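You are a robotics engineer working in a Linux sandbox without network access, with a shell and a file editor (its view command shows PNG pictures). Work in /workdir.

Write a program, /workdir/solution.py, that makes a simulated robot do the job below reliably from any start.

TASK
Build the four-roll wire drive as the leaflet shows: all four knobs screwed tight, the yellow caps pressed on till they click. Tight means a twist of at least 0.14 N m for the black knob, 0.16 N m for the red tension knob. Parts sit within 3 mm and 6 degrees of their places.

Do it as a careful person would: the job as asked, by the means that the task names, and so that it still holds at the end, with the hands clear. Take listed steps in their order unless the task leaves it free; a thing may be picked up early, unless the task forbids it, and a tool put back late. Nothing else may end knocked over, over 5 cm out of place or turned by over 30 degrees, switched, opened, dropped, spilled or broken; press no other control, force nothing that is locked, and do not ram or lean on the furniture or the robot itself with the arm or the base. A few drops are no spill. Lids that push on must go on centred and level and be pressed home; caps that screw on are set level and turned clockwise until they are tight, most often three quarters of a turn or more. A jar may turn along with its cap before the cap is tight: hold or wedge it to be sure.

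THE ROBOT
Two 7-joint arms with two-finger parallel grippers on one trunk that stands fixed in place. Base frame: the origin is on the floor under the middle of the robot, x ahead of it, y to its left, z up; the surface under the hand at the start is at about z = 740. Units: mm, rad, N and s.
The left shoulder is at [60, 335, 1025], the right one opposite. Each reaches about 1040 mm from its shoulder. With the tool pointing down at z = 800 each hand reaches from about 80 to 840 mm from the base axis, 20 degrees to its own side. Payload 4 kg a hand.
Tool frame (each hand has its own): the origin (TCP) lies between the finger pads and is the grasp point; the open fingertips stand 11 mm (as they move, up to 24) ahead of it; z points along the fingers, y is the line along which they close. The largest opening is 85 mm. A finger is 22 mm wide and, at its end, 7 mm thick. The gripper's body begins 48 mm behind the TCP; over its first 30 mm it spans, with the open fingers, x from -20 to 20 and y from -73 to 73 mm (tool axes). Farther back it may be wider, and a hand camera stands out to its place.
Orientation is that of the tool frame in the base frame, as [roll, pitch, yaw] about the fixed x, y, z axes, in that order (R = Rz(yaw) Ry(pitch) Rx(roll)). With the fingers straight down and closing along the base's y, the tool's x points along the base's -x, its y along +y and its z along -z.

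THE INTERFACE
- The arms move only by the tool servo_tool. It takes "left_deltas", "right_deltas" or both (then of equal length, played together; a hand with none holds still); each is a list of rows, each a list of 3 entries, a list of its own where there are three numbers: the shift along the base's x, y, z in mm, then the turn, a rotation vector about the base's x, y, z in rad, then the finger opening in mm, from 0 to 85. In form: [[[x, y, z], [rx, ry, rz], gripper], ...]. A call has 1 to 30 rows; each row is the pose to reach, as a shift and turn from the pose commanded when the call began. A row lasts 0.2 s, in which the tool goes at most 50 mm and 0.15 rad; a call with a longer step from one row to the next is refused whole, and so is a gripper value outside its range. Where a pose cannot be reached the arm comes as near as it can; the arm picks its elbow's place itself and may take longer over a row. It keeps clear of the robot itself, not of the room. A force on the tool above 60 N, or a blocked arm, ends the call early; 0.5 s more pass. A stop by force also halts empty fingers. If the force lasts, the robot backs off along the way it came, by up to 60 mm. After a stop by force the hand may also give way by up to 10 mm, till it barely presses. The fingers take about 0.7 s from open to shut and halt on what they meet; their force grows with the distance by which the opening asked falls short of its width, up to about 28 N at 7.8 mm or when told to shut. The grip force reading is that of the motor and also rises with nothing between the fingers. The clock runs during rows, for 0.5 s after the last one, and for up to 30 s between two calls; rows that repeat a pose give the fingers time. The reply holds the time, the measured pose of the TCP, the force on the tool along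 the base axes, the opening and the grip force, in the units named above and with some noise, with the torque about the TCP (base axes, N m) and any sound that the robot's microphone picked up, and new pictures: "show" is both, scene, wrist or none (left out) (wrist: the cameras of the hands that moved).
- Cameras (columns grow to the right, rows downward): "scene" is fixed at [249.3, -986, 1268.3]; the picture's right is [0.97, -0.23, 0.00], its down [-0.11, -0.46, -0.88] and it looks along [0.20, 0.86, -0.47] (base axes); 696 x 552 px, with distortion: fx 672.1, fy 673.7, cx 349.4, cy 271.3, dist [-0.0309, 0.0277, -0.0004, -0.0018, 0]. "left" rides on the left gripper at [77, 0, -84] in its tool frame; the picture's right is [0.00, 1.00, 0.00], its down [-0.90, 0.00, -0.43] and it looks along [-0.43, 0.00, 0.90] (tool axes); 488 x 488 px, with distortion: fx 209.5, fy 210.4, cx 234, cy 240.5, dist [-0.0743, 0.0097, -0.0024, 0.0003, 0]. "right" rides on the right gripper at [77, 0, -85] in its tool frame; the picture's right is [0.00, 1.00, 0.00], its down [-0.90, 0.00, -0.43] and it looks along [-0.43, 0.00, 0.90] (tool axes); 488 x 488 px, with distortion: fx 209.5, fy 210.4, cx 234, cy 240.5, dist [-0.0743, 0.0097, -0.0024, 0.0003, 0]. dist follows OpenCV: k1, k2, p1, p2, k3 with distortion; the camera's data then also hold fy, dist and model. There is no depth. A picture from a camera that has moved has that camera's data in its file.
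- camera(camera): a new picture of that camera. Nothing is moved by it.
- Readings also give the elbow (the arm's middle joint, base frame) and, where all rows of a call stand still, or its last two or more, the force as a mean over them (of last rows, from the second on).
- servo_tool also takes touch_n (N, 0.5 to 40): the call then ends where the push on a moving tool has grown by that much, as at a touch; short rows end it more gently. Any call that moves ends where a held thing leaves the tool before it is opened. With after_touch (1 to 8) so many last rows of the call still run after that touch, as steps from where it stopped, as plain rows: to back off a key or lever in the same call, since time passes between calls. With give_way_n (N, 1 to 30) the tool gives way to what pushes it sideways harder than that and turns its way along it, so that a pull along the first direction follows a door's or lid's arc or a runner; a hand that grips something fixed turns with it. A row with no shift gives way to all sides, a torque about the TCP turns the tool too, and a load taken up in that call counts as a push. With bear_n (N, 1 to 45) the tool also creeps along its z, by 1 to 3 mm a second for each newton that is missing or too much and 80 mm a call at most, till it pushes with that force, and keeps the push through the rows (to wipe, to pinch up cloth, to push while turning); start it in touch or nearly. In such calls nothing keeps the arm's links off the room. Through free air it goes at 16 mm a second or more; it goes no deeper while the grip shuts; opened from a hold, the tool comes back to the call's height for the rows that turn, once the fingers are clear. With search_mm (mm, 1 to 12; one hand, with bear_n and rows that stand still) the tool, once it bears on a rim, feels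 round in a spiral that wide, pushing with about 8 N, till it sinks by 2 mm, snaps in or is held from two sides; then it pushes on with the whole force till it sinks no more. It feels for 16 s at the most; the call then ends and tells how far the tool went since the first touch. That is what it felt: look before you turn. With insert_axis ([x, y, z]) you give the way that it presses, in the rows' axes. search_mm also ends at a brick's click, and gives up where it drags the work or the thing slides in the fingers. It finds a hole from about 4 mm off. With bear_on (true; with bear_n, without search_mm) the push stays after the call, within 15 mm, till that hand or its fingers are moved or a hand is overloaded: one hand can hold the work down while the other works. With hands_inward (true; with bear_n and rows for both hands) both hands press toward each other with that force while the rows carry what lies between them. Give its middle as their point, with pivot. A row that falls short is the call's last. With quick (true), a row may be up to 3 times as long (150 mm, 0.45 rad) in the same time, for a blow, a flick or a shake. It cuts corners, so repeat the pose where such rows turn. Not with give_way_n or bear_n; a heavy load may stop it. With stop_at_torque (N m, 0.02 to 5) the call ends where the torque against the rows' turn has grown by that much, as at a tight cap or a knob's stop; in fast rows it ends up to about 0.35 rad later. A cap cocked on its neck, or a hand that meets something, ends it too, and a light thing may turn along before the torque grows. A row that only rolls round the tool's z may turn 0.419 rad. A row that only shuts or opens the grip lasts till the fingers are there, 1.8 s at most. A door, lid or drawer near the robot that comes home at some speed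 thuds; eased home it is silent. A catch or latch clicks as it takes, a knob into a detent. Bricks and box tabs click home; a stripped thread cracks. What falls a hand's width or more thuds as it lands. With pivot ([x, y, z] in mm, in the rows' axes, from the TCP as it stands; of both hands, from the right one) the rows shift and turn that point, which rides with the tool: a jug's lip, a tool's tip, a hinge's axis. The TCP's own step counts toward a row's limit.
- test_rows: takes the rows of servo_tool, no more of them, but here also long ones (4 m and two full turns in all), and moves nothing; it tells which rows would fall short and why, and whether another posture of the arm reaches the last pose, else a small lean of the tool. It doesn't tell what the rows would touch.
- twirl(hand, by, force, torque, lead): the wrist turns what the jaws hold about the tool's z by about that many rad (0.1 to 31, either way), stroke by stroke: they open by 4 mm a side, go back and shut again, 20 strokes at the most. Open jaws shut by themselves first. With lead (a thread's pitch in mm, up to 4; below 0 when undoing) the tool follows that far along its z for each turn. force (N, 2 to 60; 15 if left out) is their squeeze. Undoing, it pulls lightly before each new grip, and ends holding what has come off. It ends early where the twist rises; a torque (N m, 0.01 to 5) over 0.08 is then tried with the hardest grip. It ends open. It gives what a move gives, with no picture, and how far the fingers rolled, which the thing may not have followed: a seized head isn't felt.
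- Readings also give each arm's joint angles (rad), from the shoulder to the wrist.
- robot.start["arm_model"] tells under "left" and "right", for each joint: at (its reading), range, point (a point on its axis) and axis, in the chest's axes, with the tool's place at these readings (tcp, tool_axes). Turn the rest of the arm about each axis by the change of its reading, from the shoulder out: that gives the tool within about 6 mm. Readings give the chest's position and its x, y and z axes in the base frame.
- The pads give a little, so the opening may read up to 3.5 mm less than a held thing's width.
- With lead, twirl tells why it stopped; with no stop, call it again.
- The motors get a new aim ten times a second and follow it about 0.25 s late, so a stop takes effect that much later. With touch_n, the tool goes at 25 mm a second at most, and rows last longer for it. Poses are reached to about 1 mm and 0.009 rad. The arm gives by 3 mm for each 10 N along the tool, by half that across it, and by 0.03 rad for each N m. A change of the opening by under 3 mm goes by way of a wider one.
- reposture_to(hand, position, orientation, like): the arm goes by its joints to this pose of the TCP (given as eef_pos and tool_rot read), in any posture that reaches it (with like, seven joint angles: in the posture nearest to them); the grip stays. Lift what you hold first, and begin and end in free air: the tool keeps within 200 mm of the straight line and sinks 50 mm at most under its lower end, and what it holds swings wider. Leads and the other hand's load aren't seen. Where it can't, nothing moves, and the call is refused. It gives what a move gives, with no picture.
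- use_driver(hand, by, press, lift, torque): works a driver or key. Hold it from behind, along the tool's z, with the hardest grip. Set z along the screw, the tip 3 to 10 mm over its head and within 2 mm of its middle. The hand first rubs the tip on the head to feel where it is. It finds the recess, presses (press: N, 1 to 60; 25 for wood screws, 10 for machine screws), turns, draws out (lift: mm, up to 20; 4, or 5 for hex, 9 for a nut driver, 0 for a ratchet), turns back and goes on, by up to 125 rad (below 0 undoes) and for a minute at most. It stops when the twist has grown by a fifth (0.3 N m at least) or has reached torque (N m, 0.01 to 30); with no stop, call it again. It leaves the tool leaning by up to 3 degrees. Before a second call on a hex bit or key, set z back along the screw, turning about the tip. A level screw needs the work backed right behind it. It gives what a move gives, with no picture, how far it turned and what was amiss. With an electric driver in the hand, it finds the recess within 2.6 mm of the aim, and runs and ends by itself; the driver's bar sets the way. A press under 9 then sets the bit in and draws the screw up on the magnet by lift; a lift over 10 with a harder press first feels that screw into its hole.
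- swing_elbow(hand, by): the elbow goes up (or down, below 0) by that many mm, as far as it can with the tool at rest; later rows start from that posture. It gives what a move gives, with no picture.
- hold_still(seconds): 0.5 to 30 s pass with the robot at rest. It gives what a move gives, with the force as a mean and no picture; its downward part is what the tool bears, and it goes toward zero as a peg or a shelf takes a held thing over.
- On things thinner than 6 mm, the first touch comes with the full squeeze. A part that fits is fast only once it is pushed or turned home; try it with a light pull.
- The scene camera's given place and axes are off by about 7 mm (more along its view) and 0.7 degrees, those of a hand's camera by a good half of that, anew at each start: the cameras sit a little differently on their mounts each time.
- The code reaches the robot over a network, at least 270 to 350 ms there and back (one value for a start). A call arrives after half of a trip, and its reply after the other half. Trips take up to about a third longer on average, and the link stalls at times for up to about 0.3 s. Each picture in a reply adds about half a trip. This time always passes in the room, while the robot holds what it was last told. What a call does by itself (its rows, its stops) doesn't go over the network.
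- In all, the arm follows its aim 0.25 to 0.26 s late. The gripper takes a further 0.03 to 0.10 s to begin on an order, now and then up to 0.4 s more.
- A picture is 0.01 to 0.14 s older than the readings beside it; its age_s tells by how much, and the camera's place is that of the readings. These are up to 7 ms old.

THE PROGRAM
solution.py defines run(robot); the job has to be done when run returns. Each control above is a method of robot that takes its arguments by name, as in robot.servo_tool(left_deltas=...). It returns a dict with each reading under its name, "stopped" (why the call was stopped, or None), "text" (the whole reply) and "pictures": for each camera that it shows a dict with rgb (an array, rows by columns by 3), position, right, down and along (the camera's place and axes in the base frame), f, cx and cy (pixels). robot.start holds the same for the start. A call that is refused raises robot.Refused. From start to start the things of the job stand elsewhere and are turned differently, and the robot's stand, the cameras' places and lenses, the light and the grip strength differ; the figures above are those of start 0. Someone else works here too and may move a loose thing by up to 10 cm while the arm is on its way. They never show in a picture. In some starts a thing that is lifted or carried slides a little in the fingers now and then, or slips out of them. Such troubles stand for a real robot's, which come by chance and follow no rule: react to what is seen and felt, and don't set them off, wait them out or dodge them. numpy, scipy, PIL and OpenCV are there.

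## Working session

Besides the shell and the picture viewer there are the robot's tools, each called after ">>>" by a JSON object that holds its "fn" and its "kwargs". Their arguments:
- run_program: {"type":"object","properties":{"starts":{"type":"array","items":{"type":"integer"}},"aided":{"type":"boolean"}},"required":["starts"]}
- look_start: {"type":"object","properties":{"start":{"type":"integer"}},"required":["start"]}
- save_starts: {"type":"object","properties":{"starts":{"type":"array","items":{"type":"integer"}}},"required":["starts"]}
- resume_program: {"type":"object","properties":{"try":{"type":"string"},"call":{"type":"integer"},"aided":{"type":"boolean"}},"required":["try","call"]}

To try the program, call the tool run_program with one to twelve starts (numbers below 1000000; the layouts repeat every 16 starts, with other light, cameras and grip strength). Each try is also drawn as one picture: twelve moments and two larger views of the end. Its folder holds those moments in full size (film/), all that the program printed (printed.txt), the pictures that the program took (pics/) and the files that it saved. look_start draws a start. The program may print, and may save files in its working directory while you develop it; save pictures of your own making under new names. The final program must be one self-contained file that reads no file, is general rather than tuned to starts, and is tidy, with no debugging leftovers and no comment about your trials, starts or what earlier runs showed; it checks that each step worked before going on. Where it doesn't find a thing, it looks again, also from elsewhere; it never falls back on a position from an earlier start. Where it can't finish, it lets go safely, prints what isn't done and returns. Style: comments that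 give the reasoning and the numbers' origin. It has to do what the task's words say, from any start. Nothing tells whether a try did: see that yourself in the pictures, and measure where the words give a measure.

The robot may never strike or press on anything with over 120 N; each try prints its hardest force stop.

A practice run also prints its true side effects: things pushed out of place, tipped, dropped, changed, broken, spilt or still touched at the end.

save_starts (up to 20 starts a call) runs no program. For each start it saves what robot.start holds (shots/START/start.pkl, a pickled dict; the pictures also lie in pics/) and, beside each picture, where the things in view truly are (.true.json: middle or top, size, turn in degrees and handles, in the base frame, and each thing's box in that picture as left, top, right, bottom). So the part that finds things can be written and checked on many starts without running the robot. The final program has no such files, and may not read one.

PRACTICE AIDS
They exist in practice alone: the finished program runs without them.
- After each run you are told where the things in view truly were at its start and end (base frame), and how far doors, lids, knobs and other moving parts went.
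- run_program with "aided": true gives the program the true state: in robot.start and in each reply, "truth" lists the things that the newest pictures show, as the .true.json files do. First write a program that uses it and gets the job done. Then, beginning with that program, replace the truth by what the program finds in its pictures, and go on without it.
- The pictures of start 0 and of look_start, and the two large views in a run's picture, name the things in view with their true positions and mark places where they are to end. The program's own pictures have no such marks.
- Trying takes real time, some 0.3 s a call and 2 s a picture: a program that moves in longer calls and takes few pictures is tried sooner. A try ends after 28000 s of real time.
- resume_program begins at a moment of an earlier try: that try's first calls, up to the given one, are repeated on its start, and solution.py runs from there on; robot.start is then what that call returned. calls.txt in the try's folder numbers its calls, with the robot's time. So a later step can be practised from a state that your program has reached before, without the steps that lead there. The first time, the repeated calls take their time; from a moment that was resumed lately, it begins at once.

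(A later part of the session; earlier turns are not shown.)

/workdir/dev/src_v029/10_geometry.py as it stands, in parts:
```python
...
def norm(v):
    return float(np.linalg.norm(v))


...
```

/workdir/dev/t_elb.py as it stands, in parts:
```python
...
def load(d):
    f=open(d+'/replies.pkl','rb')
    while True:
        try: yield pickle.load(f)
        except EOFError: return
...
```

>>> {"fn": "run_program", "kwargs": {"starts": [3048,3049,3050,3051,3052,3053,3054,3055,3056,3057,3058,3059]}}

```text
start 3048: the program ran to its end; ended at 854 s after 252 calls; force stops 0; side effects: none; picture: runs/030_start3048/film.png
truly, at the start (base frame, mm): brass pinion middle [340.0, -363.0, 756.0], turned 174.0 degrees; white wire guide middle [555.0, -309.0, 768.0], turned -80.0 degrees; white gear middle [488.0, 20.0, 756.0], turned -48.0 degrees; grooved drive roll middle [396.0, 74.0, 756.0], turned -54.0 degrees; pressure arm middle [401.0, 205.0, 767.0], turned -74.0 degrees; black pressure roll middle [552.0, 143.0, 756.0], turned -155.0 degrees; brass wire guide middle [523.0, -67.0, 768.0], turned -56.0 degrees; white gear middle [543.0, -201.0, 756.0], turned 36.0 degrees; grooved drive roll middle [230.0, -245.0, 753.0], turned 118.0 degrees; pressure arm middle [404.0, -435.0, 767.0], turned -96.0 degrees; black pressure roll middle [590.0, -518.0, 746.0], turned 97.0 degrees; brass wire guide middle [291.0, -379.0, 768.0], turned 179.0 degrees; black knob middle [306.0, 176.0, 762.0], turned -176.0 degrees; yellow axle cap middle [241.0, -48.0, 758.0], turned 81.0 degrees; red tension knob middle [273.0, -179.0, 773.0], turned 8.0 degrees; black knob middle [284.0, -514.0, 762.0], turned -161.0 degrees
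truly, at the end (base frame, mm): brass pinion middle [412.0, -160.0, 806.0], turned -164.0 degrees; white wire guide middle [446.0, -160.0, 818.0], turned -90.0 degrees; white gear middle [425.0, -115.0, 806.0], turned -73.0 degrees; grooved drive roll middle [425.0, -114.0, 818.0], turned -24.0 degrees; pressure arm middle [465.0, -101.0, 817.0], turned 90.0 degrees; black pressure roll middle [465.0, -115.0, 818.0], turned 163.0 degrees; brass wire guide middle [445.0, -77.0, 818.0], turned -90.0 degrees; white gear middle [425.0, -205.0, 806.0], turned 97.0 degrees; grooved drive roll middle [426.0, -205.0, 818.0], turned 135.0 degrees; pressure arm middle [466.0, -219.0, 817.0], turned -90.0 degrees; black pressure roll middle [466.0, -205.0, 818.0], turned 103.0 degrees; brass wire guide middle [446.0, -242.0, 818.0], turned 90.0 degrees; black knob middle [425.0, -115.0, 836.0], turned -106.0 degrees; yellow axle cap middle [465.0, -115.0, 832.0], turned 115.0 degrees; red tension knob middle [465.0, -56.0, 835.0], turned 25.0 degrees; black knob middle [425.0, -205.0, 837.0], turned -85.0 degrees
The wire drive is built.

start 3049: the program ran to its end; ended at 865 s after 259 calls; force stops 0; side effects: none; picture: runs/030_start3049/film.png
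truly, at the start (base frame, mm): brass pinion middle [646.0, 106.0, 756.0], turned 89.0 degrees; white wire guide middle [408.0, 75.0, 768.0], turned -62.0 degrees; white gear middle [597.0, 241.0, 756.0], turned -119.0 degrees; grooved drive roll middle [642.0, 18.0, 756.0], turned 7.0 degrees; pressure arm middle [641.0, 361.0, 767.0], turned 69.0 degrees; black pressure roll middle [559.0, 376.0, 756.0], turned 67.0 degrees; brass wire guide middle [365.0, 162.0, 768.0], turned 37.0 degrees; white gear middle [655.0, -346.0, 756.0], turned 135.0 degrees; grooved drive roll middle [341.0, -261.0, 756.0], turned -51.0 degrees; pressure arm middle [432.0, -363.0, 767.0], turned 7.0 degrees; black pressure roll middle [491.0, -246.0, 756.0], turned 167.0 degrees; brass wire guide middle [444.0, 7.0, 768.0], turned 67.0 degrees; black knob middle [505.0, 245.0, 762.0], turned -146.0 degrees; yellow axle cap middle [328.0, 62.0, 748.0], turned -97.0 degrees; red tension knob middle [405.0, 312.0, 773.0], turned -47.0 degrees; black knob middle [525.0, -423.0, 752.0], turned 146.0 degrees
truly, at the end (base frame, mm): brass pinion middle [511.0, -10.0, 806.0], turned 135.0 degrees; white wire guide middle [545.0, -10.0, 818.0], turned -90.0 degrees; white gear middle [524.0, 35.0, 806.0], turned -149.0 degrees; grooved drive roll middle [525.0, 35.0, 818.0], turned -53.0 degrees; pressure arm middle [565.0, 49.0, 817.0], turned 90.0 degrees; black pressure roll middle [565.0, 35.0, 818.0], turned 10.0 degrees; brass wire guide middle [546.0, 72.0, 818.0], turned 90.0 degrees; white gear middle [524.0, -55.0, 806.0], turned 132.0 degrees; grooved drive roll middle [525.0, -55.0, 818.0], turned -7.0 degrees; pressure arm middle [565.0, -69.0, 817.0], turned -90.0 degrees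; black pressure roll middle [565.0, -55.0, 818.0], turned 153.0 degrees; brass wire guide middle [545.0, -92.0, 818.0], turned 90.0 degrees; black knob middle [525.0, 35.0, 836.0], turned -114.0 degrees; yellow axle cap middle [565.0, 35.0, 832.0], turned -97.0 degrees; red tension knob middle [566.0, 94.0, 835.0], turned -14.0 degrees; black knob middle [525.0, -55.0, 836.0], turned -147.0 degrees
The wire drive is built.

start 3050: the program ran to its end; ended at 832 s after 240 calls; force stops 0; side effects: none; picture: runs/030_start3050/film.png
truly, at the start (base frame, mm): brass pinion middle [565.0, 79.0, 756.0], turned -18.0 degrees; white wire guide middle [361.0, -227.0, 768.0], turned -171.0 degrees; white gear middle [273.0, 247.0, 756.0], turned 63.0 degrees; grooved drive roll middle [411.0, 206.0, 756.0], turned 20.0 degrees; pressure arm middle [413.0, 456.0, 759.0], turned -171.0 degrees; black pressure roll middle [376.0, 327.0, 756.0], turned -172.0 degrees; brass wire guide middle [457.0, 256.0, 768.0], turned -108.0 degrees; white gear middle [556.0, -168.0, 756.0], turned 93.0 degrees; grooved drive roll middle [548.0, -397.0, 746.0], turned -136.0 degrees; pressure arm middle [265.0, -224.0, 767.0], turned -53.0 degrees; black pressure roll middle [454.0, -276.0, 756.0], turned 6.0 degrees; brass wire guide middle [346.0, 19.0, 768.0], turned -30.0 degrees; black knob middle [261.0, 336.0, 762.0], turned 18.0 degrees; yellow axle cap middle [218.0, -15.0, 748.0], turned 79.0 degrees; red tension knob middle [565.0, 171.0, 773.0], turned 172.0 degrees; black knob middle [566.0, -248.0, 762.0], turned -84.0 degrees
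truly, at the end (base frame, mm): brass pinion middle [411.0, 40.0, 806.0], turned -4.0 degrees; white wire guide middle [445.0, 40.0, 818.0], turned -90.0 degrees; white gear middle [425.0, 85.0, 806.0], turned 48.0 degrees; grooved drive roll middle [425.0, 85.0, 818.0], turned 34.0 degrees; pressure arm middle [466.0, 99.0, 817.0], turned 90.0 degrees; black pressure roll middle [466.0, 84.0, 818.0], turned -129.0 degrees; brass wire guide middle [446.0, 122.0, 818.0], turned -90.0 degrees; white gear middle [425.0, -5.0, 806.0], turned 128.0 degrees; grooved drive roll middle [425.0, -5.0, 818.0], turned 164.0 degrees; pressure arm middle [466.0, -19.0, 817.0], turned -90.0 degrees; black pressure roll middle [465.0, -5.0, 818.0], turned -41.0 degrees; brass wire guide middle [445.0, -42.0, 818.0], turned -90.0 degrees; black knob middle [425.0, 85.0, 837.0], turned 109.0 degrees; yellow axle cap middle [466.0, 85.0, 832.0], turned 79.0 degrees; red tension knob middle [466.0, 144.0, 835.0], turned 176.0 degrees; black knob middle [425.0, -5.0, 836.0], turned -40.0 degrees
The wire drive is built.

start 3051: the program ran to its end; ended at 903 s after 269 calls; force stops 0; side effects: none; picture: runs/030_start3051/film.png
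truly, at the start (base frame, mm): brass pinion middle [604.0, -181.0, 756.0], turned 130.0 degrees; white wire guide middle [381.0, -312.0, 768.0], turned -99.0 degrees; white gear middle [286.0, 194.0, 755.0], turned 177.0 degrees; grooved drive roll middle [628.0, 186.0, 753.0], turned 29.0 degrees; pressure arm middle [420.0, 97.0, 767.0], turned -84.0 degrees; black pressure roll middle [498.0, 214.0, 756.0], turned -156.0 degrees; brass wire guide middle [571.0, -44.0, 768.0], turned -29.0 degrees; white gear middle [358.0, -541.0, 746.0], turned 88.0 degrees; grooved drive roll middle [329.0, -453.0, 756.0], turned -116.0 degrees; pressure arm middle [566.0, -387.0, 767.0], turned 77.0 degrees; black pressure roll middle [474.0, -329.0, 756.0], turned 113.0 degrees; brass wire guide middle [268.0, 36.0, 758.0], turned 19.0 degrees; black knob middle [511.0, 347.0, 752.0], turned -88.0 degrees; yellow axle cap middle [399.0, -72.0, 758.0], turned 173.0 degrees; red tension knob middle [425.0, 209.0, 773.0], turned -91.0 degrees; black knob middle [658.0, -483.0, 754.0], turned -92.0 degrees
truly, at the end (base frame, mm): brass pinion middle [460.0, -110.0, 806.0], turned 131.0 degrees; white wire guide middle [494.0, -110.0, 818.0], turned -90.0 degrees; white gear middle [473.0, -65.0, 806.0], turned 139.0 degrees; grooved drive roll middle [474.0, -65.0, 818.0], turned -21.0 degrees; pressure arm middle [515.0, -51.0, 817.0], turned 90.0 degrees; black pressure roll middle [515.0, -64.0, 818.0], turned 161.0 degrees; brass wire guide middle [495.0, -192.0, 818.0], turned -90.0 degrees; white gear middle [473.0, -155.0, 806.0], turned 57.0 degrees; grooved drive roll middle [474.0, -155.0, 818.0], turned -71.0 degrees; pressure arm middle [515.0, -169.0, 817.0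], turned -90.0 degrees; black pressure roll middle [515.0, -155.0, 818.0], turned 141.0 degrees; brass wire guide middle [494.0, -28.0, 818.0], turned 90.0 degrees; black knob middle [474.0, -65.0, 836.0], turned -63.0 degrees; yellow axle cap middle [515.0, -155.0, 832.0], turned 173.0 degrees; red tension knob middle [515.0, -6.0, 835.0], turned -85.0 degrees; black knob middle [474.0, -155.0, 837.0], turned -2.0 degrees
The wire drive is built.

start 3052: the program ran to its end; ended at 856 s after 249 calls; force stops 0; side effects: none; picture: runs/030_start3052/film.png
truly, at the start (base frame, mm): brass pinion middle [371.0, 64.0, 756.0], turned -36.0 degrees; white wire guide middle [584.0, -298.0, 768.0], turned 93.0 degrees; white gear middle [628.0, 127.0, 756.0], turned -45.0 degrees; grooved drive roll middle [490.0, 315.0, 756.0], turned 70.0 degrees; pressure arm middle [596.0, 297.0, 767.0], turned 36.0 degrees; black pressure roll middle [382.0, 293.0, 756.0], turned -24.0 degrees; brass wire guide middle [487.0, 205.0, 768.0], turned -83.0 degrees; white gear middle [584.0, -361.0, 756.0], turned 76.0 degrees; grooved drive roll middle [628.0, -129.0, 756.0], turned 3.0 degrees; pressure arm middle [391.0, -424.0, 767.0], turned 5.0 degrees; black pressure roll middle [479.0, -286.0, 756.0], turned 144.0 degrees; brass wire guide middle [685.0, -349.0, 758.0], turned 10.0 degrees; black knob middle [466.0, 102.0, 762.0], turned -105.0 degrees; yellow axle cap middle [660.0, -37.0, 758.0], turned 154.0 degrees; red tension knob middle [448.0, 150.0, 773.0], turned -170.0 degrees; black knob middle [426.0, -77.0, 762.0], turned 85.0 degrees
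truly, at the end (base frame, mm): brass pinion middle [511.0, -59.0, 806.0], turned -49.0 degrees; white wire guide middle [545.0, -59.0, 818.0], turned 90.0 degrees; white gear middle [524.0, -15.0, 806.0], turned -75.0 degrees; grooved drive roll middle [525.0, -15.0, 818.0], turned 10.0 degrees; pressure arm middle [565.0, 0.0, 817.0], turned 90.0 degrees; black pressure roll middle [565.0, -14.0, 818.0], turned -11.0 degrees; brass wire guide middle [545.0, 22.0, 818.0], turned -90.0 degrees; white gear middle [524.0, -105.0, 806.0], turned 31.0 degrees; grooved drive roll middle [524.0, -104.0, 818.0], turned 93.0 degrees; pressure arm middle [565.0, -118.0, 817.0], turned -90.0 degrees; black pressure roll middle [565.0, -104.0, 818.0], turned 112.0 degrees; brass wire guide middle [544.0, -141.0, 818.0], turned 90.0 degrees; black knob middle [524.0, -14.0, 836.0], turned -63.0 degrees; yellow axle cap middle [565.0, -14.0, 832.0], turned 154.0 degrees; red tension knob middle [565.0, 45.0, 835.0], turned -149.0 degrees; black knob middle [524.0, -104.0, 836.0], turned 104.0 degrees
The wire drive is built.

start 3053: the program ran to its end; ended at 955 s after 279 calls; force stops 0; side effects: none; picture: runs/030_start3053/film.png
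truly, at the start (base frame, mm): brass pinion middle [458.0, -62.0, 756.0], turned 93.0 degrees; white wire guide middle [397.0, 208.0, 768.0], turned -105.0 degrees; white gear middle [698.0, 147.0, 756.0], turned 38.0 degrees; grooved drive roll middle [373.0, 6.0, 751.0], turned -57.0 degrees; pressure arm middle [729.0, 291.0, 766.0], turned 0.0 degrees; black pressure roll middle [547.0, 260.0, 756.0], turned -46.0 degrees; brass wire guide middle [459.0, 177.0, 768.0], turned 118.0 degrees; white gear middle [689.0, -73.0, 756.0], turned 178.0 degrees; grooved drive roll middle [658.0, -362.0, 756.0], turned 149.0 degrees; pressure arm middle [677.0, -287.0, 767.0], turned -157.0 degrees; black pressure roll middle [383.0, -325.0, 753.0], turned 147.0 degrees; brass wire guide middle [423.0, 146.0, 768.0], turned 16.0 degrees; black knob middle [747.0, 50.0, 753.0], turned 89.0 degrees; yellow axle cap middle [601.0, 378.0, 748.0], turned -165.0 degrees; red tension knob middle [593.0, 127.0, 773.0], turned 80.0 degrees; black knob middle [468.0, -171.0, 762.0], turned -119.0 degrees
truly, at the end (base frame, mm): brass pinion middle [560.0, -59.0, 806.0], turned 76.0 degrees; white wire guide middle [594.0, -59.0, 818.0], turned -90.0 degrees; white gear middle [574.0, -14.0, 806.0], turned 9.0 degrees; grooved drive roll middle [574.0, -14.0, 818.0], turned -56.0 degrees; pressure arm middle [615.0, 0.0, 817.0], turned 90.0 degrees; black pressure roll middle [615.0, -14.0, 818.0], turned -7.0 degrees; brass wire guide middle [595.0, 23.0, 818.0], turned 91.0 degrees; white gear middle [574.0, -104.0, 806.0], turned -106.0 degrees; grooved drive roll middle [574.0, -104.0, 818.0], turned -166.0 degrees; pressure arm middle [615.0, -118.0, 817.0], turned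 -90.0 degrees; black pressure roll middle [615.0, -104.0, 818.0], turned 172.0 degrees; brass wire guide middle [594.0, -141.0, 818.0], turned 90.0 degrees; black knob middle [574.0, -14.0, 836.0], turned -166.0 degrees; yellow axle cap middle [615.0, -14.0, 832.0], turned 118.0 degrees; red tension knob middle [615.0, 45.0, 835.0], turned 66.0 degrees; black knob middle [574.0, -104.0, 836.0], turned -90.0 degrees
The wire drive is built.

start 3054: the program ran to its end; ended at 909 s after 264 calls; force stops 0; side effects: none; picture: runs/030_start3054/film.png
truly, at the start (base frame, mm): brass pinion middle [277.0, 210.0, 756.0], turned -103.0 degrees; white wire guide middle [229.0, -72.0, 758.0], turned -112.0 degrees; white gear middle [419.0, 429.0, 746.0], turned 164.0 degrees; grooved drive roll middle [535.0, 373.0, 756.0], turned -11.0 degrees; pressure arm middle [287.0, 324.0, 767.0], turned -7.0 degrees; black pressure roll middle [516.0, 151.0, 756.0], turned -87.0 degrees; brass wire guide middle [365.0, 199.0, 768.0], turned 25.0 degrees; white gear middle [365.0, -359.0, 756.0], turned -117.0 degrees; grooved drive roll middle [476.0, -199.0, 756.0], turned -153.0 degrees; pressure arm middle [466.0, -370.0, 767.0], turned 149.0 degrees; black pressure roll middle [252.0, -227.0, 756.0], turned -61.0 degrees; brass wire guide middle [343.0, 89.0, 768.0], turned -34.0 degrees; black knob middle [215.0, 145.0, 752.0], turned -152.0 degrees; yellow axle cap middle [518.0, 83.0, 758.0], turned 125.0 degrees; red tension knob middle [408.0, 320.0, 773.0], turned -172.0 degrees; black knob middle [216.0, -149.0, 753.0], turned -85.0 degrees
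truly, at the end (base frame, mm): brass pinion middle [411.0, -9.0, 806.0], turned -149.0 degrees; white wire guide middle [445.0, -9.0, 818.0], turned -90.0 degrees; white gear middle [425.0, 36.0, 806.0], turned 104.0 degrees; grooved drive roll middle [425.0, 35.0, 818.0], turned 48.0 degrees; pressure arm middle [466.0, 49.0, 817.0], turned 90.0 degrees; black pressure roll middle [466.0, 35.0, 818.0], turned -116.0 degrees; brass wire guide middle [445.0, 73.0, 818.0], turned 89.0 degrees; white gear middle [425.0, -54.0, 806.0], turned -163.0 degrees; grooved drive roll middle [425.0, -54.0, 818.0], turned -137.0 degrees; pressure arm middle [466.0, -69.0, 817.0], turned -90.0 degrees; black pressure roll middle [465.0, -55.0, 818.0], turned -92.0 degrees; brass wire guide middle [445.0, -91.0, 818.0], turned -90.0 degrees; black knob middle [425.0, 36.0, 837.0], turned -37.0 degrees; yellow axle cap middle [466.0, 35.0, 832.0], turned 125.0 degrees; red tension knob middle [466.0, 95.0, 835.0], turned -159.0 degrees; black knob middle [425.0, -54.0, 837.0], turned 153.0 degrees
The wire drive is built.

start 3055: the program ran to its end; ended at 895 s after 253 calls; force stops 0; side effects: none; picture: runs/030_start3055/film.png
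truly, at the start (base frame, mm): brass pinion middle [588.0, -297.0, 756.0], turned 121.0 degrees; white wire guide middle [646.0, -152.0, 768.0], turned -158.0 degrees; white gear middle [547.0, 207.0, 756.0], turned 165.0 degrees; grooved drive roll middle [639.0, 271.0, 756.0], turned 150.0 degrees; pressure arm middle [375.0, 190.0, 767.0], turned -168.0 degrees; black pressure roll middle [432.0, -24.0, 756.0], turned 55.0 degrees; brass wire guide middle [396.0, 148.0, 768.0], turned 15.0 degrees; white gear middle [759.0, -362.0, 746.0], turned 143.0 degrees; grooved drive roll middle [486.0, -280.0, 756.0], turned -178.0 degrees; pressure arm middle [517.0, -494.0, 767.0], turned 128.0 degrees; black pressure roll middle [374.0, -156.0, 756.0], turned -34.0 degrees; brass wire guide middle [325.0, -144.0, 758.0], turned 91.0 degrees; black knob middle [532.0, 56.0, 762.0], turned -92.0 degrees; yellow axle cap middle [628.0, 110.0, 758.0], turned 120.0 degrees; red tension knob middle [697.0, 50.0, 751.0], turned 94.0 degrees; black knob middle [464.0, -338.0, 762.0], turned 108.0 degrees
truly, at the end (base frame, mm): brass pinion middle [511.0, -110.0, 806.0], turned 91.0 degrees; white wire guide middle [545.0, -110.0, 818.0], turned -90.0 degrees; white gear middle [524.0, -65.0, 806.0], turned 114.0 degrees; grooved drive roll middle [525.0, -65.0, 818.0], turned -150.0 degrees; pressure arm middle [566.0, -51.0, 817.0], turned 90.0 degrees; black pressure roll middle [566.0, -65.0, 818.0], turned 43.0 degrees; brass wire guide middle [545.0, -27.0, 818.0], turned 90.0 degrees; white gear middle [524.0, -155.0, 806.0], turned 104.0 degrees; grooved drive roll middle [525.0, -154.0, 818.0], turned -164.0 degrees; pressure arm middle [565.0, -169.0,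 817.0], turned -90.0 degrees; black pressure roll middle [565.0, -155.0, 818.0], turned -17.0 degrees; brass wire guide middle [545.0, -192.0, 818.0], turned 90.0 degrees; black knob middle [525.0, -65.0, 837.0], turned -60.0 degrees; yellow axle cap middle [566.0, -65.0, 832.0], turned 152.0 degrees; red tension knob middle [565.0, -6.0, 835.0], turned 101.0 degrees; black knob middle [524.0, -155.0, 836.0], turned 149.0 degrees
The wire drive is built.

start 3056: the program ran to its end; ended at 971 s after 275 calls; force stops 0; side effects: none; picture: runs/030_start3056/film.png
truly, at the start (base frame, mm): brass pinion middle [378.0, -41.0, 756.0], turned 178.0 degrees; white wire guide middle [410.0, 99.0, 768.0], turned 102.0 degrees; white gear middle [589.0, 196.0, 756.0], turned 36.0 degrees; grooved drive roll middle [372.0, -144.0, 756.0], turned 147.0 degrees; pressure arm middle [561.0, 310.0, 767.0], turned 71.0 degrees; black pressure roll middle [274.0, 91.0, 751.0], turned -29.0 degrees; brass wire guide middle [372.0, 321.0, 768.0], turned -176.0 degrees; white gear middle [459.0, -495.0, 746.0], turned 171.0 degrees; grooved drive roll middle [546.0, -342.0, 756.0], turned 87.0 degrees; pressure arm middle [572.0, -478.0, 763.0], turned -151.0 degrees; black pressure roll middle [440.0, -397.0, 756.0], turned -8.0 degrees; brass wire guide middle [295.0, -303.0, 768.0], turned 177.0 degrees; black knob middle [300.0, 206.0, 762.0], turned -150.0 degrees; yellow axle cap middle [264.0, -99.0, 748.0], turned -125.0 degrees; red tension knob middle [330.0, 72.0, 773.0], turned 109.0 degrees; black knob middle [272.0, -199.0, 753.0], turned 90.0 degrees
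truly, at the end (base frame, mm): brass pinion middle [461.0, -61.0, 806.0], turned 118.0 degrees; white wire guide middle [495.0, -61.0, 818.0], turned 90.0 degrees; white gear middle [475.0, -15.0, 806.0], turned 6.0 degrees; grooved drive roll middle [475.0, -15.0, 818.0], turned -154.0 degrees; pressure arm middle [516.0, -1.0, 817.0], turned 90.0 degrees; black pressure roll middle [516.0, -15.0, 818.0], turned -57.0 degrees; brass wire guide middle [495.0, 22.0, 818.0], turned 90.0 degrees; white gear middle [474.0, -105.0, 806.0], turned -144.0 degrees; grooved drive roll middle [475.0, -105.0, 818.0], turned 72.0 degrees; pressure arm middle [516.0, -119.0, 817.0], turned -90.0 degrees; black pressure roll middle [516.0, -105.0, 818.0], turned -9.0 degrees; brass wire guide middle [495.0, -143.0, 818.0], turned 90.0 degrees; black knob middle [475.0, -15.0, 837.0], turned -102.0 degrees; yellow axle cap middle [516.0, -15.0, 832.0], turned -141.0 degrees; red tension knob middle [516.0, 44.0, 835.0], turned 118.0 degrees; black knob middle [475.0, -105.0, 836.0], turned 148.0 degrees
brass wire guide: stopped in row 8 (left hand): the held thing left the tool
The wire drive is built.

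start 3057: the program ran to its end; ended at 837 s after 250 calls; force stops 0; side effects: none; picture: runs/030_start3057/film.png
truly, at the start (base frame, mm): brass pinion middle [353.0, -153.0, 756.0], turned -117.0 degrees; white wire guide middle [385.0, -379.0, 768.0], turned 45.0 degrees; white gear middle [655.0, 327.0, 746.0], turned -94.0 degrees; grooved drive roll middle [424.0, 243.0, 756.0], turned -139.0 degrees; pressure arm middle [514.0, 79.0, 767.0], turned 170.0 degrees; black pressure roll middle [370.0, 122.0, 756.0], turned -114.0 degrees; brass wire guide middle [414.0, 66.0, 768.0], turned 152.0 degrees; white gear middle [641.0, -279.0, 756.0], turned 110.0 degrees; grooved drive roll middle [414.0, -288.0, 756.0], turned -20.0 degrees; pressure arm middle [445.0, -507.0, 766.0], turned 87.0 degrees; black pressure roll middle [506.0, -549.0, 746.0], turned 47.0 degrees; brass wire guide middle [554.0, -455.0, 768.0], turned 162.0 degrees; black knob middle [365.0, 190.0, 762.0], turned -163.0 degrees; yellow axle cap middle [667.0, -154.0, 758.0], turned 65.0 degrees; red tension knob middle [515.0, 129.0, 773.0], turned -20.0 degrees; black knob middle [408.0, -191.0, 762.0], turned -85.0 degrees
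truly, at the end (base frame, mm): brass pinion middle [511.0, -110.0, 806.0], turned -106.0 degrees; white wire guide middle [545.0, -110.0, 818.0], turned 90.0 degrees; white gear middle [525.0, -65.0, 806.0], turned -154.0 degrees; grooved drive roll middle [524.0, -65.0, 818.0], turned -94.0 degrees; pressure arm middle [566.0, -51.0, 817.0], turned 90.0 degrees; black pressure roll middle [566.0, -65.0, 818.0], turned -161.0 degrees; brass wire guide middle [545.0, -28.0, 818.0], turned 90.0 degrees; white gear middle [525.0, -155.0, 806.0], turned 95.0 degrees; grooved drive roll middle [524.0, -155.0, 818.0], turned -49.0 degrees; pressure arm middle [566.0, -169.0, 817.0], turned -90.0 degrees; black pressure roll middle [566.0, -156.0, 818.0], turned 62.0 degrees; brass wire guide middle [544.0, -192.0, 818.0], turned 90.0 degrees; black knob middle [525.0, -65.0, 836.0], turned -111.0 degrees; yellow axle cap middle [566.0, -65.0, 832.0], turned 79.0 degrees; red tension knob middle [565.0, -6.0, 835.0], turned -6.0 degrees; black knob middle [524.0, -155.0, 836.0], turned -57.0 degrees
The wire drive is built.

start 3058: the program ran to its end; ended at 1144 s after 331 calls; force stops 0; side effects: none; picture: runs/030_start3058/film.png
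truly, at the start (base frame, mm): brass pinion middle [423.0, -232.0, 756.0], turned 41.0 degrees; white wire guide middle [672.0, 175.0, 768.0], turned -73.0 degrees; white gear middle [444.0, 158.0, 756.0], turned 88.0 degrees; grooved drive roll middle [381.0, 95.0, 753.0], turned -102.0 degrees; pressure arm middle [589.0, 243.0, 767.0], turned 88.0 degrees; black pressure roll middle [446.0, 79.0, 756.0], turned 173.0 degrees; brass wire guide middle [492.0, 101.0, 768.0], turned 164.0 degrees; white gear middle [655.0, -238.0, 756.0], turned 33.0 degrees; grooved drive roll middle [568.0, -195.0, 756.0], turned 91.0 degrees; pressure arm middle [704.0, -346.0, 767.0], turned -178.0 degrees; black pressure roll middle [491.0, -344.0, 756.0], turned -41.0 degrees; brass wire guide middle [597.0, -375.0, 758.0], turned 132.0 degrees; black knob middle [666.0, 255.0, 762.0], turned -80.0 degrees; yellow axle cap middle [601.0, 362.0, 758.0], turned -88.0 degrees; red tension knob middle [361.0, 244.0, 763.0], turned -130.0 degrees; black knob middle [574.0, -267.0, 762.0], turned 26.0 degrees
truly, at the end (base frame, mm): brass pinion middle [562.0, 40.0, 806.0], turned -6.0 degrees; white wire guide middle [595.0, 40.0, 818.0], turned -91.0 degrees; white gear middle [576.0, 84.0, 806.0], turned 57.0 degrees; grooved drive roll middle [576.0, 84.0, 818.0], turned -158.0 degrees; pressure arm middle [616.0, 97.0, 817.0], turned 89.0 degrees; black pressure roll middle [616.0, 83.0, 818.0], turned -160.0 degrees; brass wire guide middle [596.0, 121.0, 818.0], turned 89.0 degrees; white gear middle [574.0, -5.0, 806.0], turned 62.0 degrees; grooved drive roll middle [574.0, -5.0, 818.0], turned 119.0 degrees; pressure arm middle [615.0, -20.0, 817.0], turned -91.0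 degrees; black pressure roll middle [615.0, -5.0, 818.0], turned -105.0 degrees; brass wire guide middle [594.0, -43.0, 818.0], turned 88.0 degrees; black knob middle [576.0, 84.0, 836.0], turned -53.0 degrees; yellow axle cap middle [616.0, 83.0, 832.0], turned -134.0 degrees; red tension knob middle [617.0, 143.0, 835.0], turned -104.0 degrees; black knob middle [574.0, -6.0, 836.0], turned 67.0 degrees
brass pinion: stopped in row 7 (right hand): the held thing left the tool
yellow axle cap: the fingers did not close on it as they should
The wire drive is built.

start 3059: the program ran to its end; ended at 907 s after 268 calls; force stops 0; side effects: none; picture: runs/030_start3059/film.png
truly, at the start (base frame, mm): brass pinion middle [457.0, 220.0, 756.0], turned 171.0 degrees; white wire guide middle [389.0, -376.0, 768.0], turned -146.0 degrees; white gear middle [578.0, 60.0, 756.0], turned -179.0 degrees; grooved drive roll middle [524.0, 207.0, 756.0], turned -137.0 degrees; pressure arm middle [626.0, 122.0, 767.0], turned 173.0 degrees; black pressure roll middle [420.0, 71.0, 756.0], turned -88.0 degrees; brass wire guide middle [664.0, 193.0, 768.0], turned -64.0 degrees; white gear middle [659.0, -134.0, 756.0], turned 79.0 degrees; grooved drive roll middle [626.0, -597.0, 746.0], turned 48.0 degrees; pressure arm middle [383.0, -518.0, 767.0], turned 160.0 degrees; black pressure roll middle [374.0, -236.0, 756.0], turned -109.0 degrees; brass wire guide middle [452.0, -327.0, 768.0], turned -16.0 degrees; black knob middle [312.0, 134.0, 753.0], turned 78.0 degrees; yellow axle cap middle [445.0, -157.0, 758.0], turned 164.0 degrees; red tension knob middle [666.0, 8.0, 773.0], turned -157.0 degrees; black knob middle [318.0,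 -338.0, 752.0], turned 166.0 degrees
truly, at the end (base frame, mm): brass pinion middle [512.0, -160.0, 806.0], turned 128.0 degrees; white wire guide middle [546.0, -160.0, 818.0], turned -90.0 degrees; white gear middle [525.0, -115.0, 806.0], turned 151.0 degrees; grooved drive roll middle [525.0, -115.0, 818.0], turned -91.0 degrees; pressure arm middle [565.0, -101.0, 817.0], turned 90.0 degrees; black pressure roll middle [566.0, -115.0, 818.0], turned -135.0 degrees; brass wire guide middle [545.0, -78.0, 818.0], turned -90.0 degrees; white gear middle [525.0, -205.0, 806.0], turned 79.0 degrees; grooved drive roll middle [525.0, -205.0, 818.0], turned 107.0 degrees; pressure arm middle [565.0, -219.0, 817.0], turned -90.0 degrees; black pressure roll middle [565.0, -205.0, 818.0], turned -137.0 degrees; brass wire guide middle [546.0, -242.0, 818.0], turned -90.0 degrees; black knob middle [525.0, -115.0, 837.0], turned 132.0 degrees; yellow axle cap middle [565.0, -115.0, 832.0], turned 164.0 degrees; red tension knob middle [566.0, -56.0, 835.0], turned -165.0 degrees; black knob middle [525.0, -205.0, 836.0], turned -64.0 degrees
The wire drive is built.
```

```bash
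cd /workdir; ls runs/030_start3048 runs/030_start3048/film; ls runs/030_start3048/pics | tail -12
```

```text
runs/030_start3048:
calls.txt
film
film.png
pics
printed.txt
solution.py

runs/030_start3048/film:
00_0s.png
01_29s.png
02_88s.png
03_113s.png
04_144s.png
05_188s.png
06_267s.png
07_342s.png
08_425s.png
09_531s.png
10_740s.png
11_854s.png
295_left.json
295_left.png
295_right.json
295_right.png
296_left.json
296_left.png
296_right.json
296_right.png
297_left.json
297_left.png
298_right.json
298_right.png
```

View /workdir/runs/030_start3058/film.png

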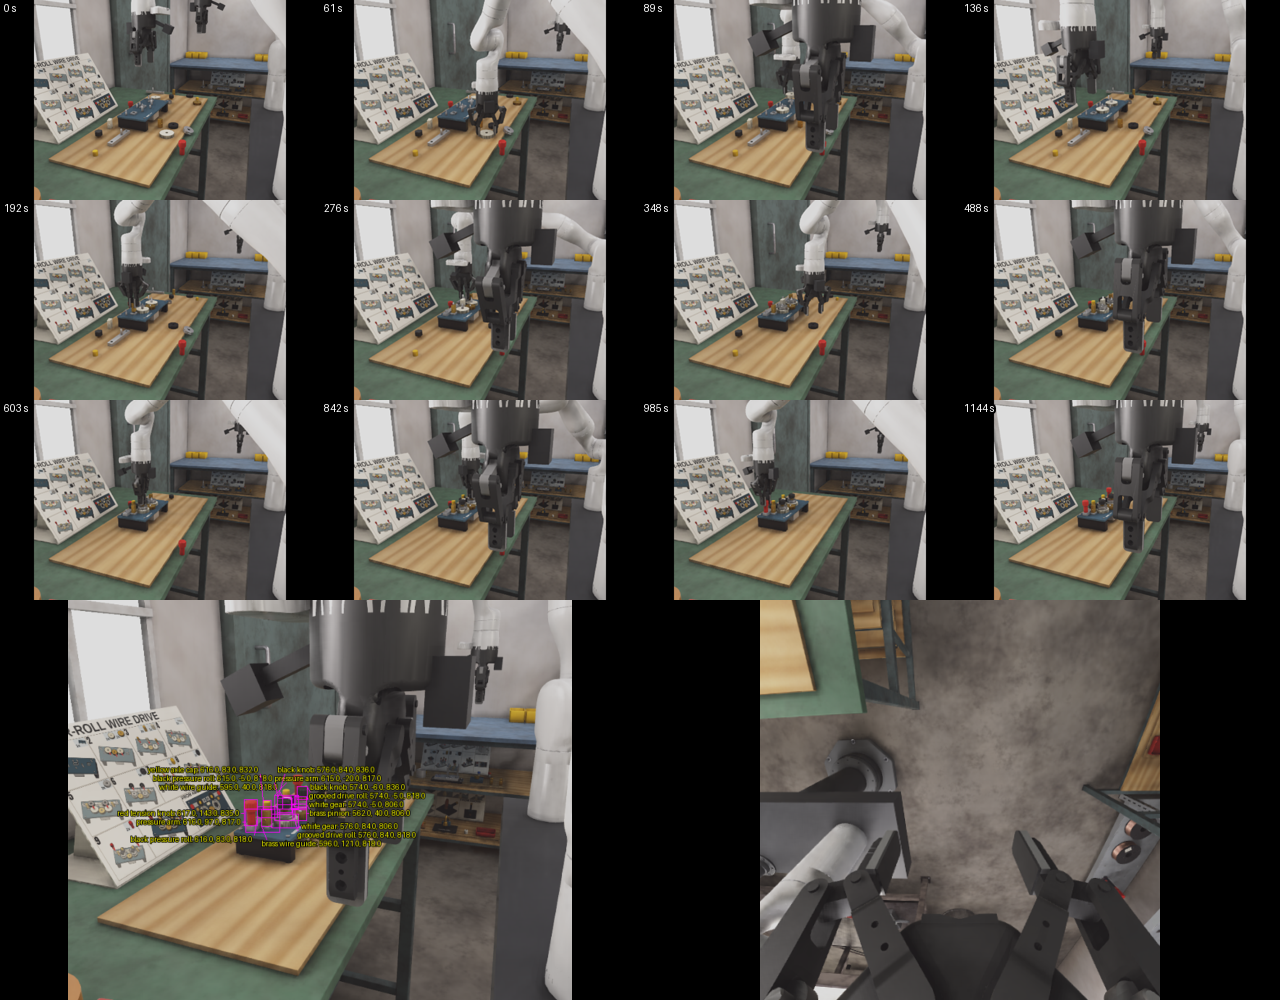

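```bash
cd /workdir; tail -5 runs/030_start3048/calls.txt | cut -c1-200; cat runs/030_start3048/pics/296_left.json | head -c 600; python3 - <<'E'
import glob,json,os,numpy as np,cv2
plates={3048:(435,-160),3049:(535,-10),3050:(435,40),3051:(484,-110),3052:(535,-59),3053:(584,-59),3054:(435,-9),3055:(535,-110),3056:(485,-60),3057:(535,-110),3058:(585,40),3059:(535,-160)}
tiles=[]
for s,(x,y) in plates.items():
    fs=sorted(glob.glob(f'runs/030_start{s}/pics/*_right.json'))[-4:]
    best=None
    for f in fs:
        c=json.load(open(f))
        p=np.array([x+10,y,820])-np.array(c['position'])
        z=p@c['along']
        if z<=0: continue
        u,v=c['cx']+c['f']*(p@c['right'])/z, c['cy']+c['f']*(p@c['down'])/z
        d=np.linalg.norm(p)
        if 100<u<390 and 100<v<390 and d<260: best=(f,u,v)
    f,u,v=best
    im=cv2.imread(f.replace('.json','.png'))
    M=np.array([[1.35,0,200-1.35*u],[0,1.35,190-1.35*v]])
    t=cv2.warpAffine(im,M,(400,440),flags=cv2.INTER_CUBIC)
    cv2.putText(t,f'{s} {os.path.basename(f)[:3]}',(5,18),0,0.6,(0,255,255),2)
    tiles.append(t)
cv2.imwrite('pics/end030.png',np.vstack([np.hstack(tiles[i:i+4]) for i in range(0,12,4)]))
E
```

```text
248 837.5 s servo_tool
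249 842.1 s servo_tool
250 844.2 s servo_tool
251 849.2 s servo_tool
252 854.1 s servo_tool
{"position": [434.8, -28.5, 989.5], "right": [-1.0, -0.0041, -0.0058], "down": [-0.0037, 0.9983, -0.0587], "along": [0.006, -0.0587, -0.9983], "f": 209.5, "cx": 234.0, "cy": 240.5, "fy": 210.4, "dist": [-0.0743, 0.0097, -0.0024, 0.0003, 0], "model": "radial", "age_s": 0.111}
```

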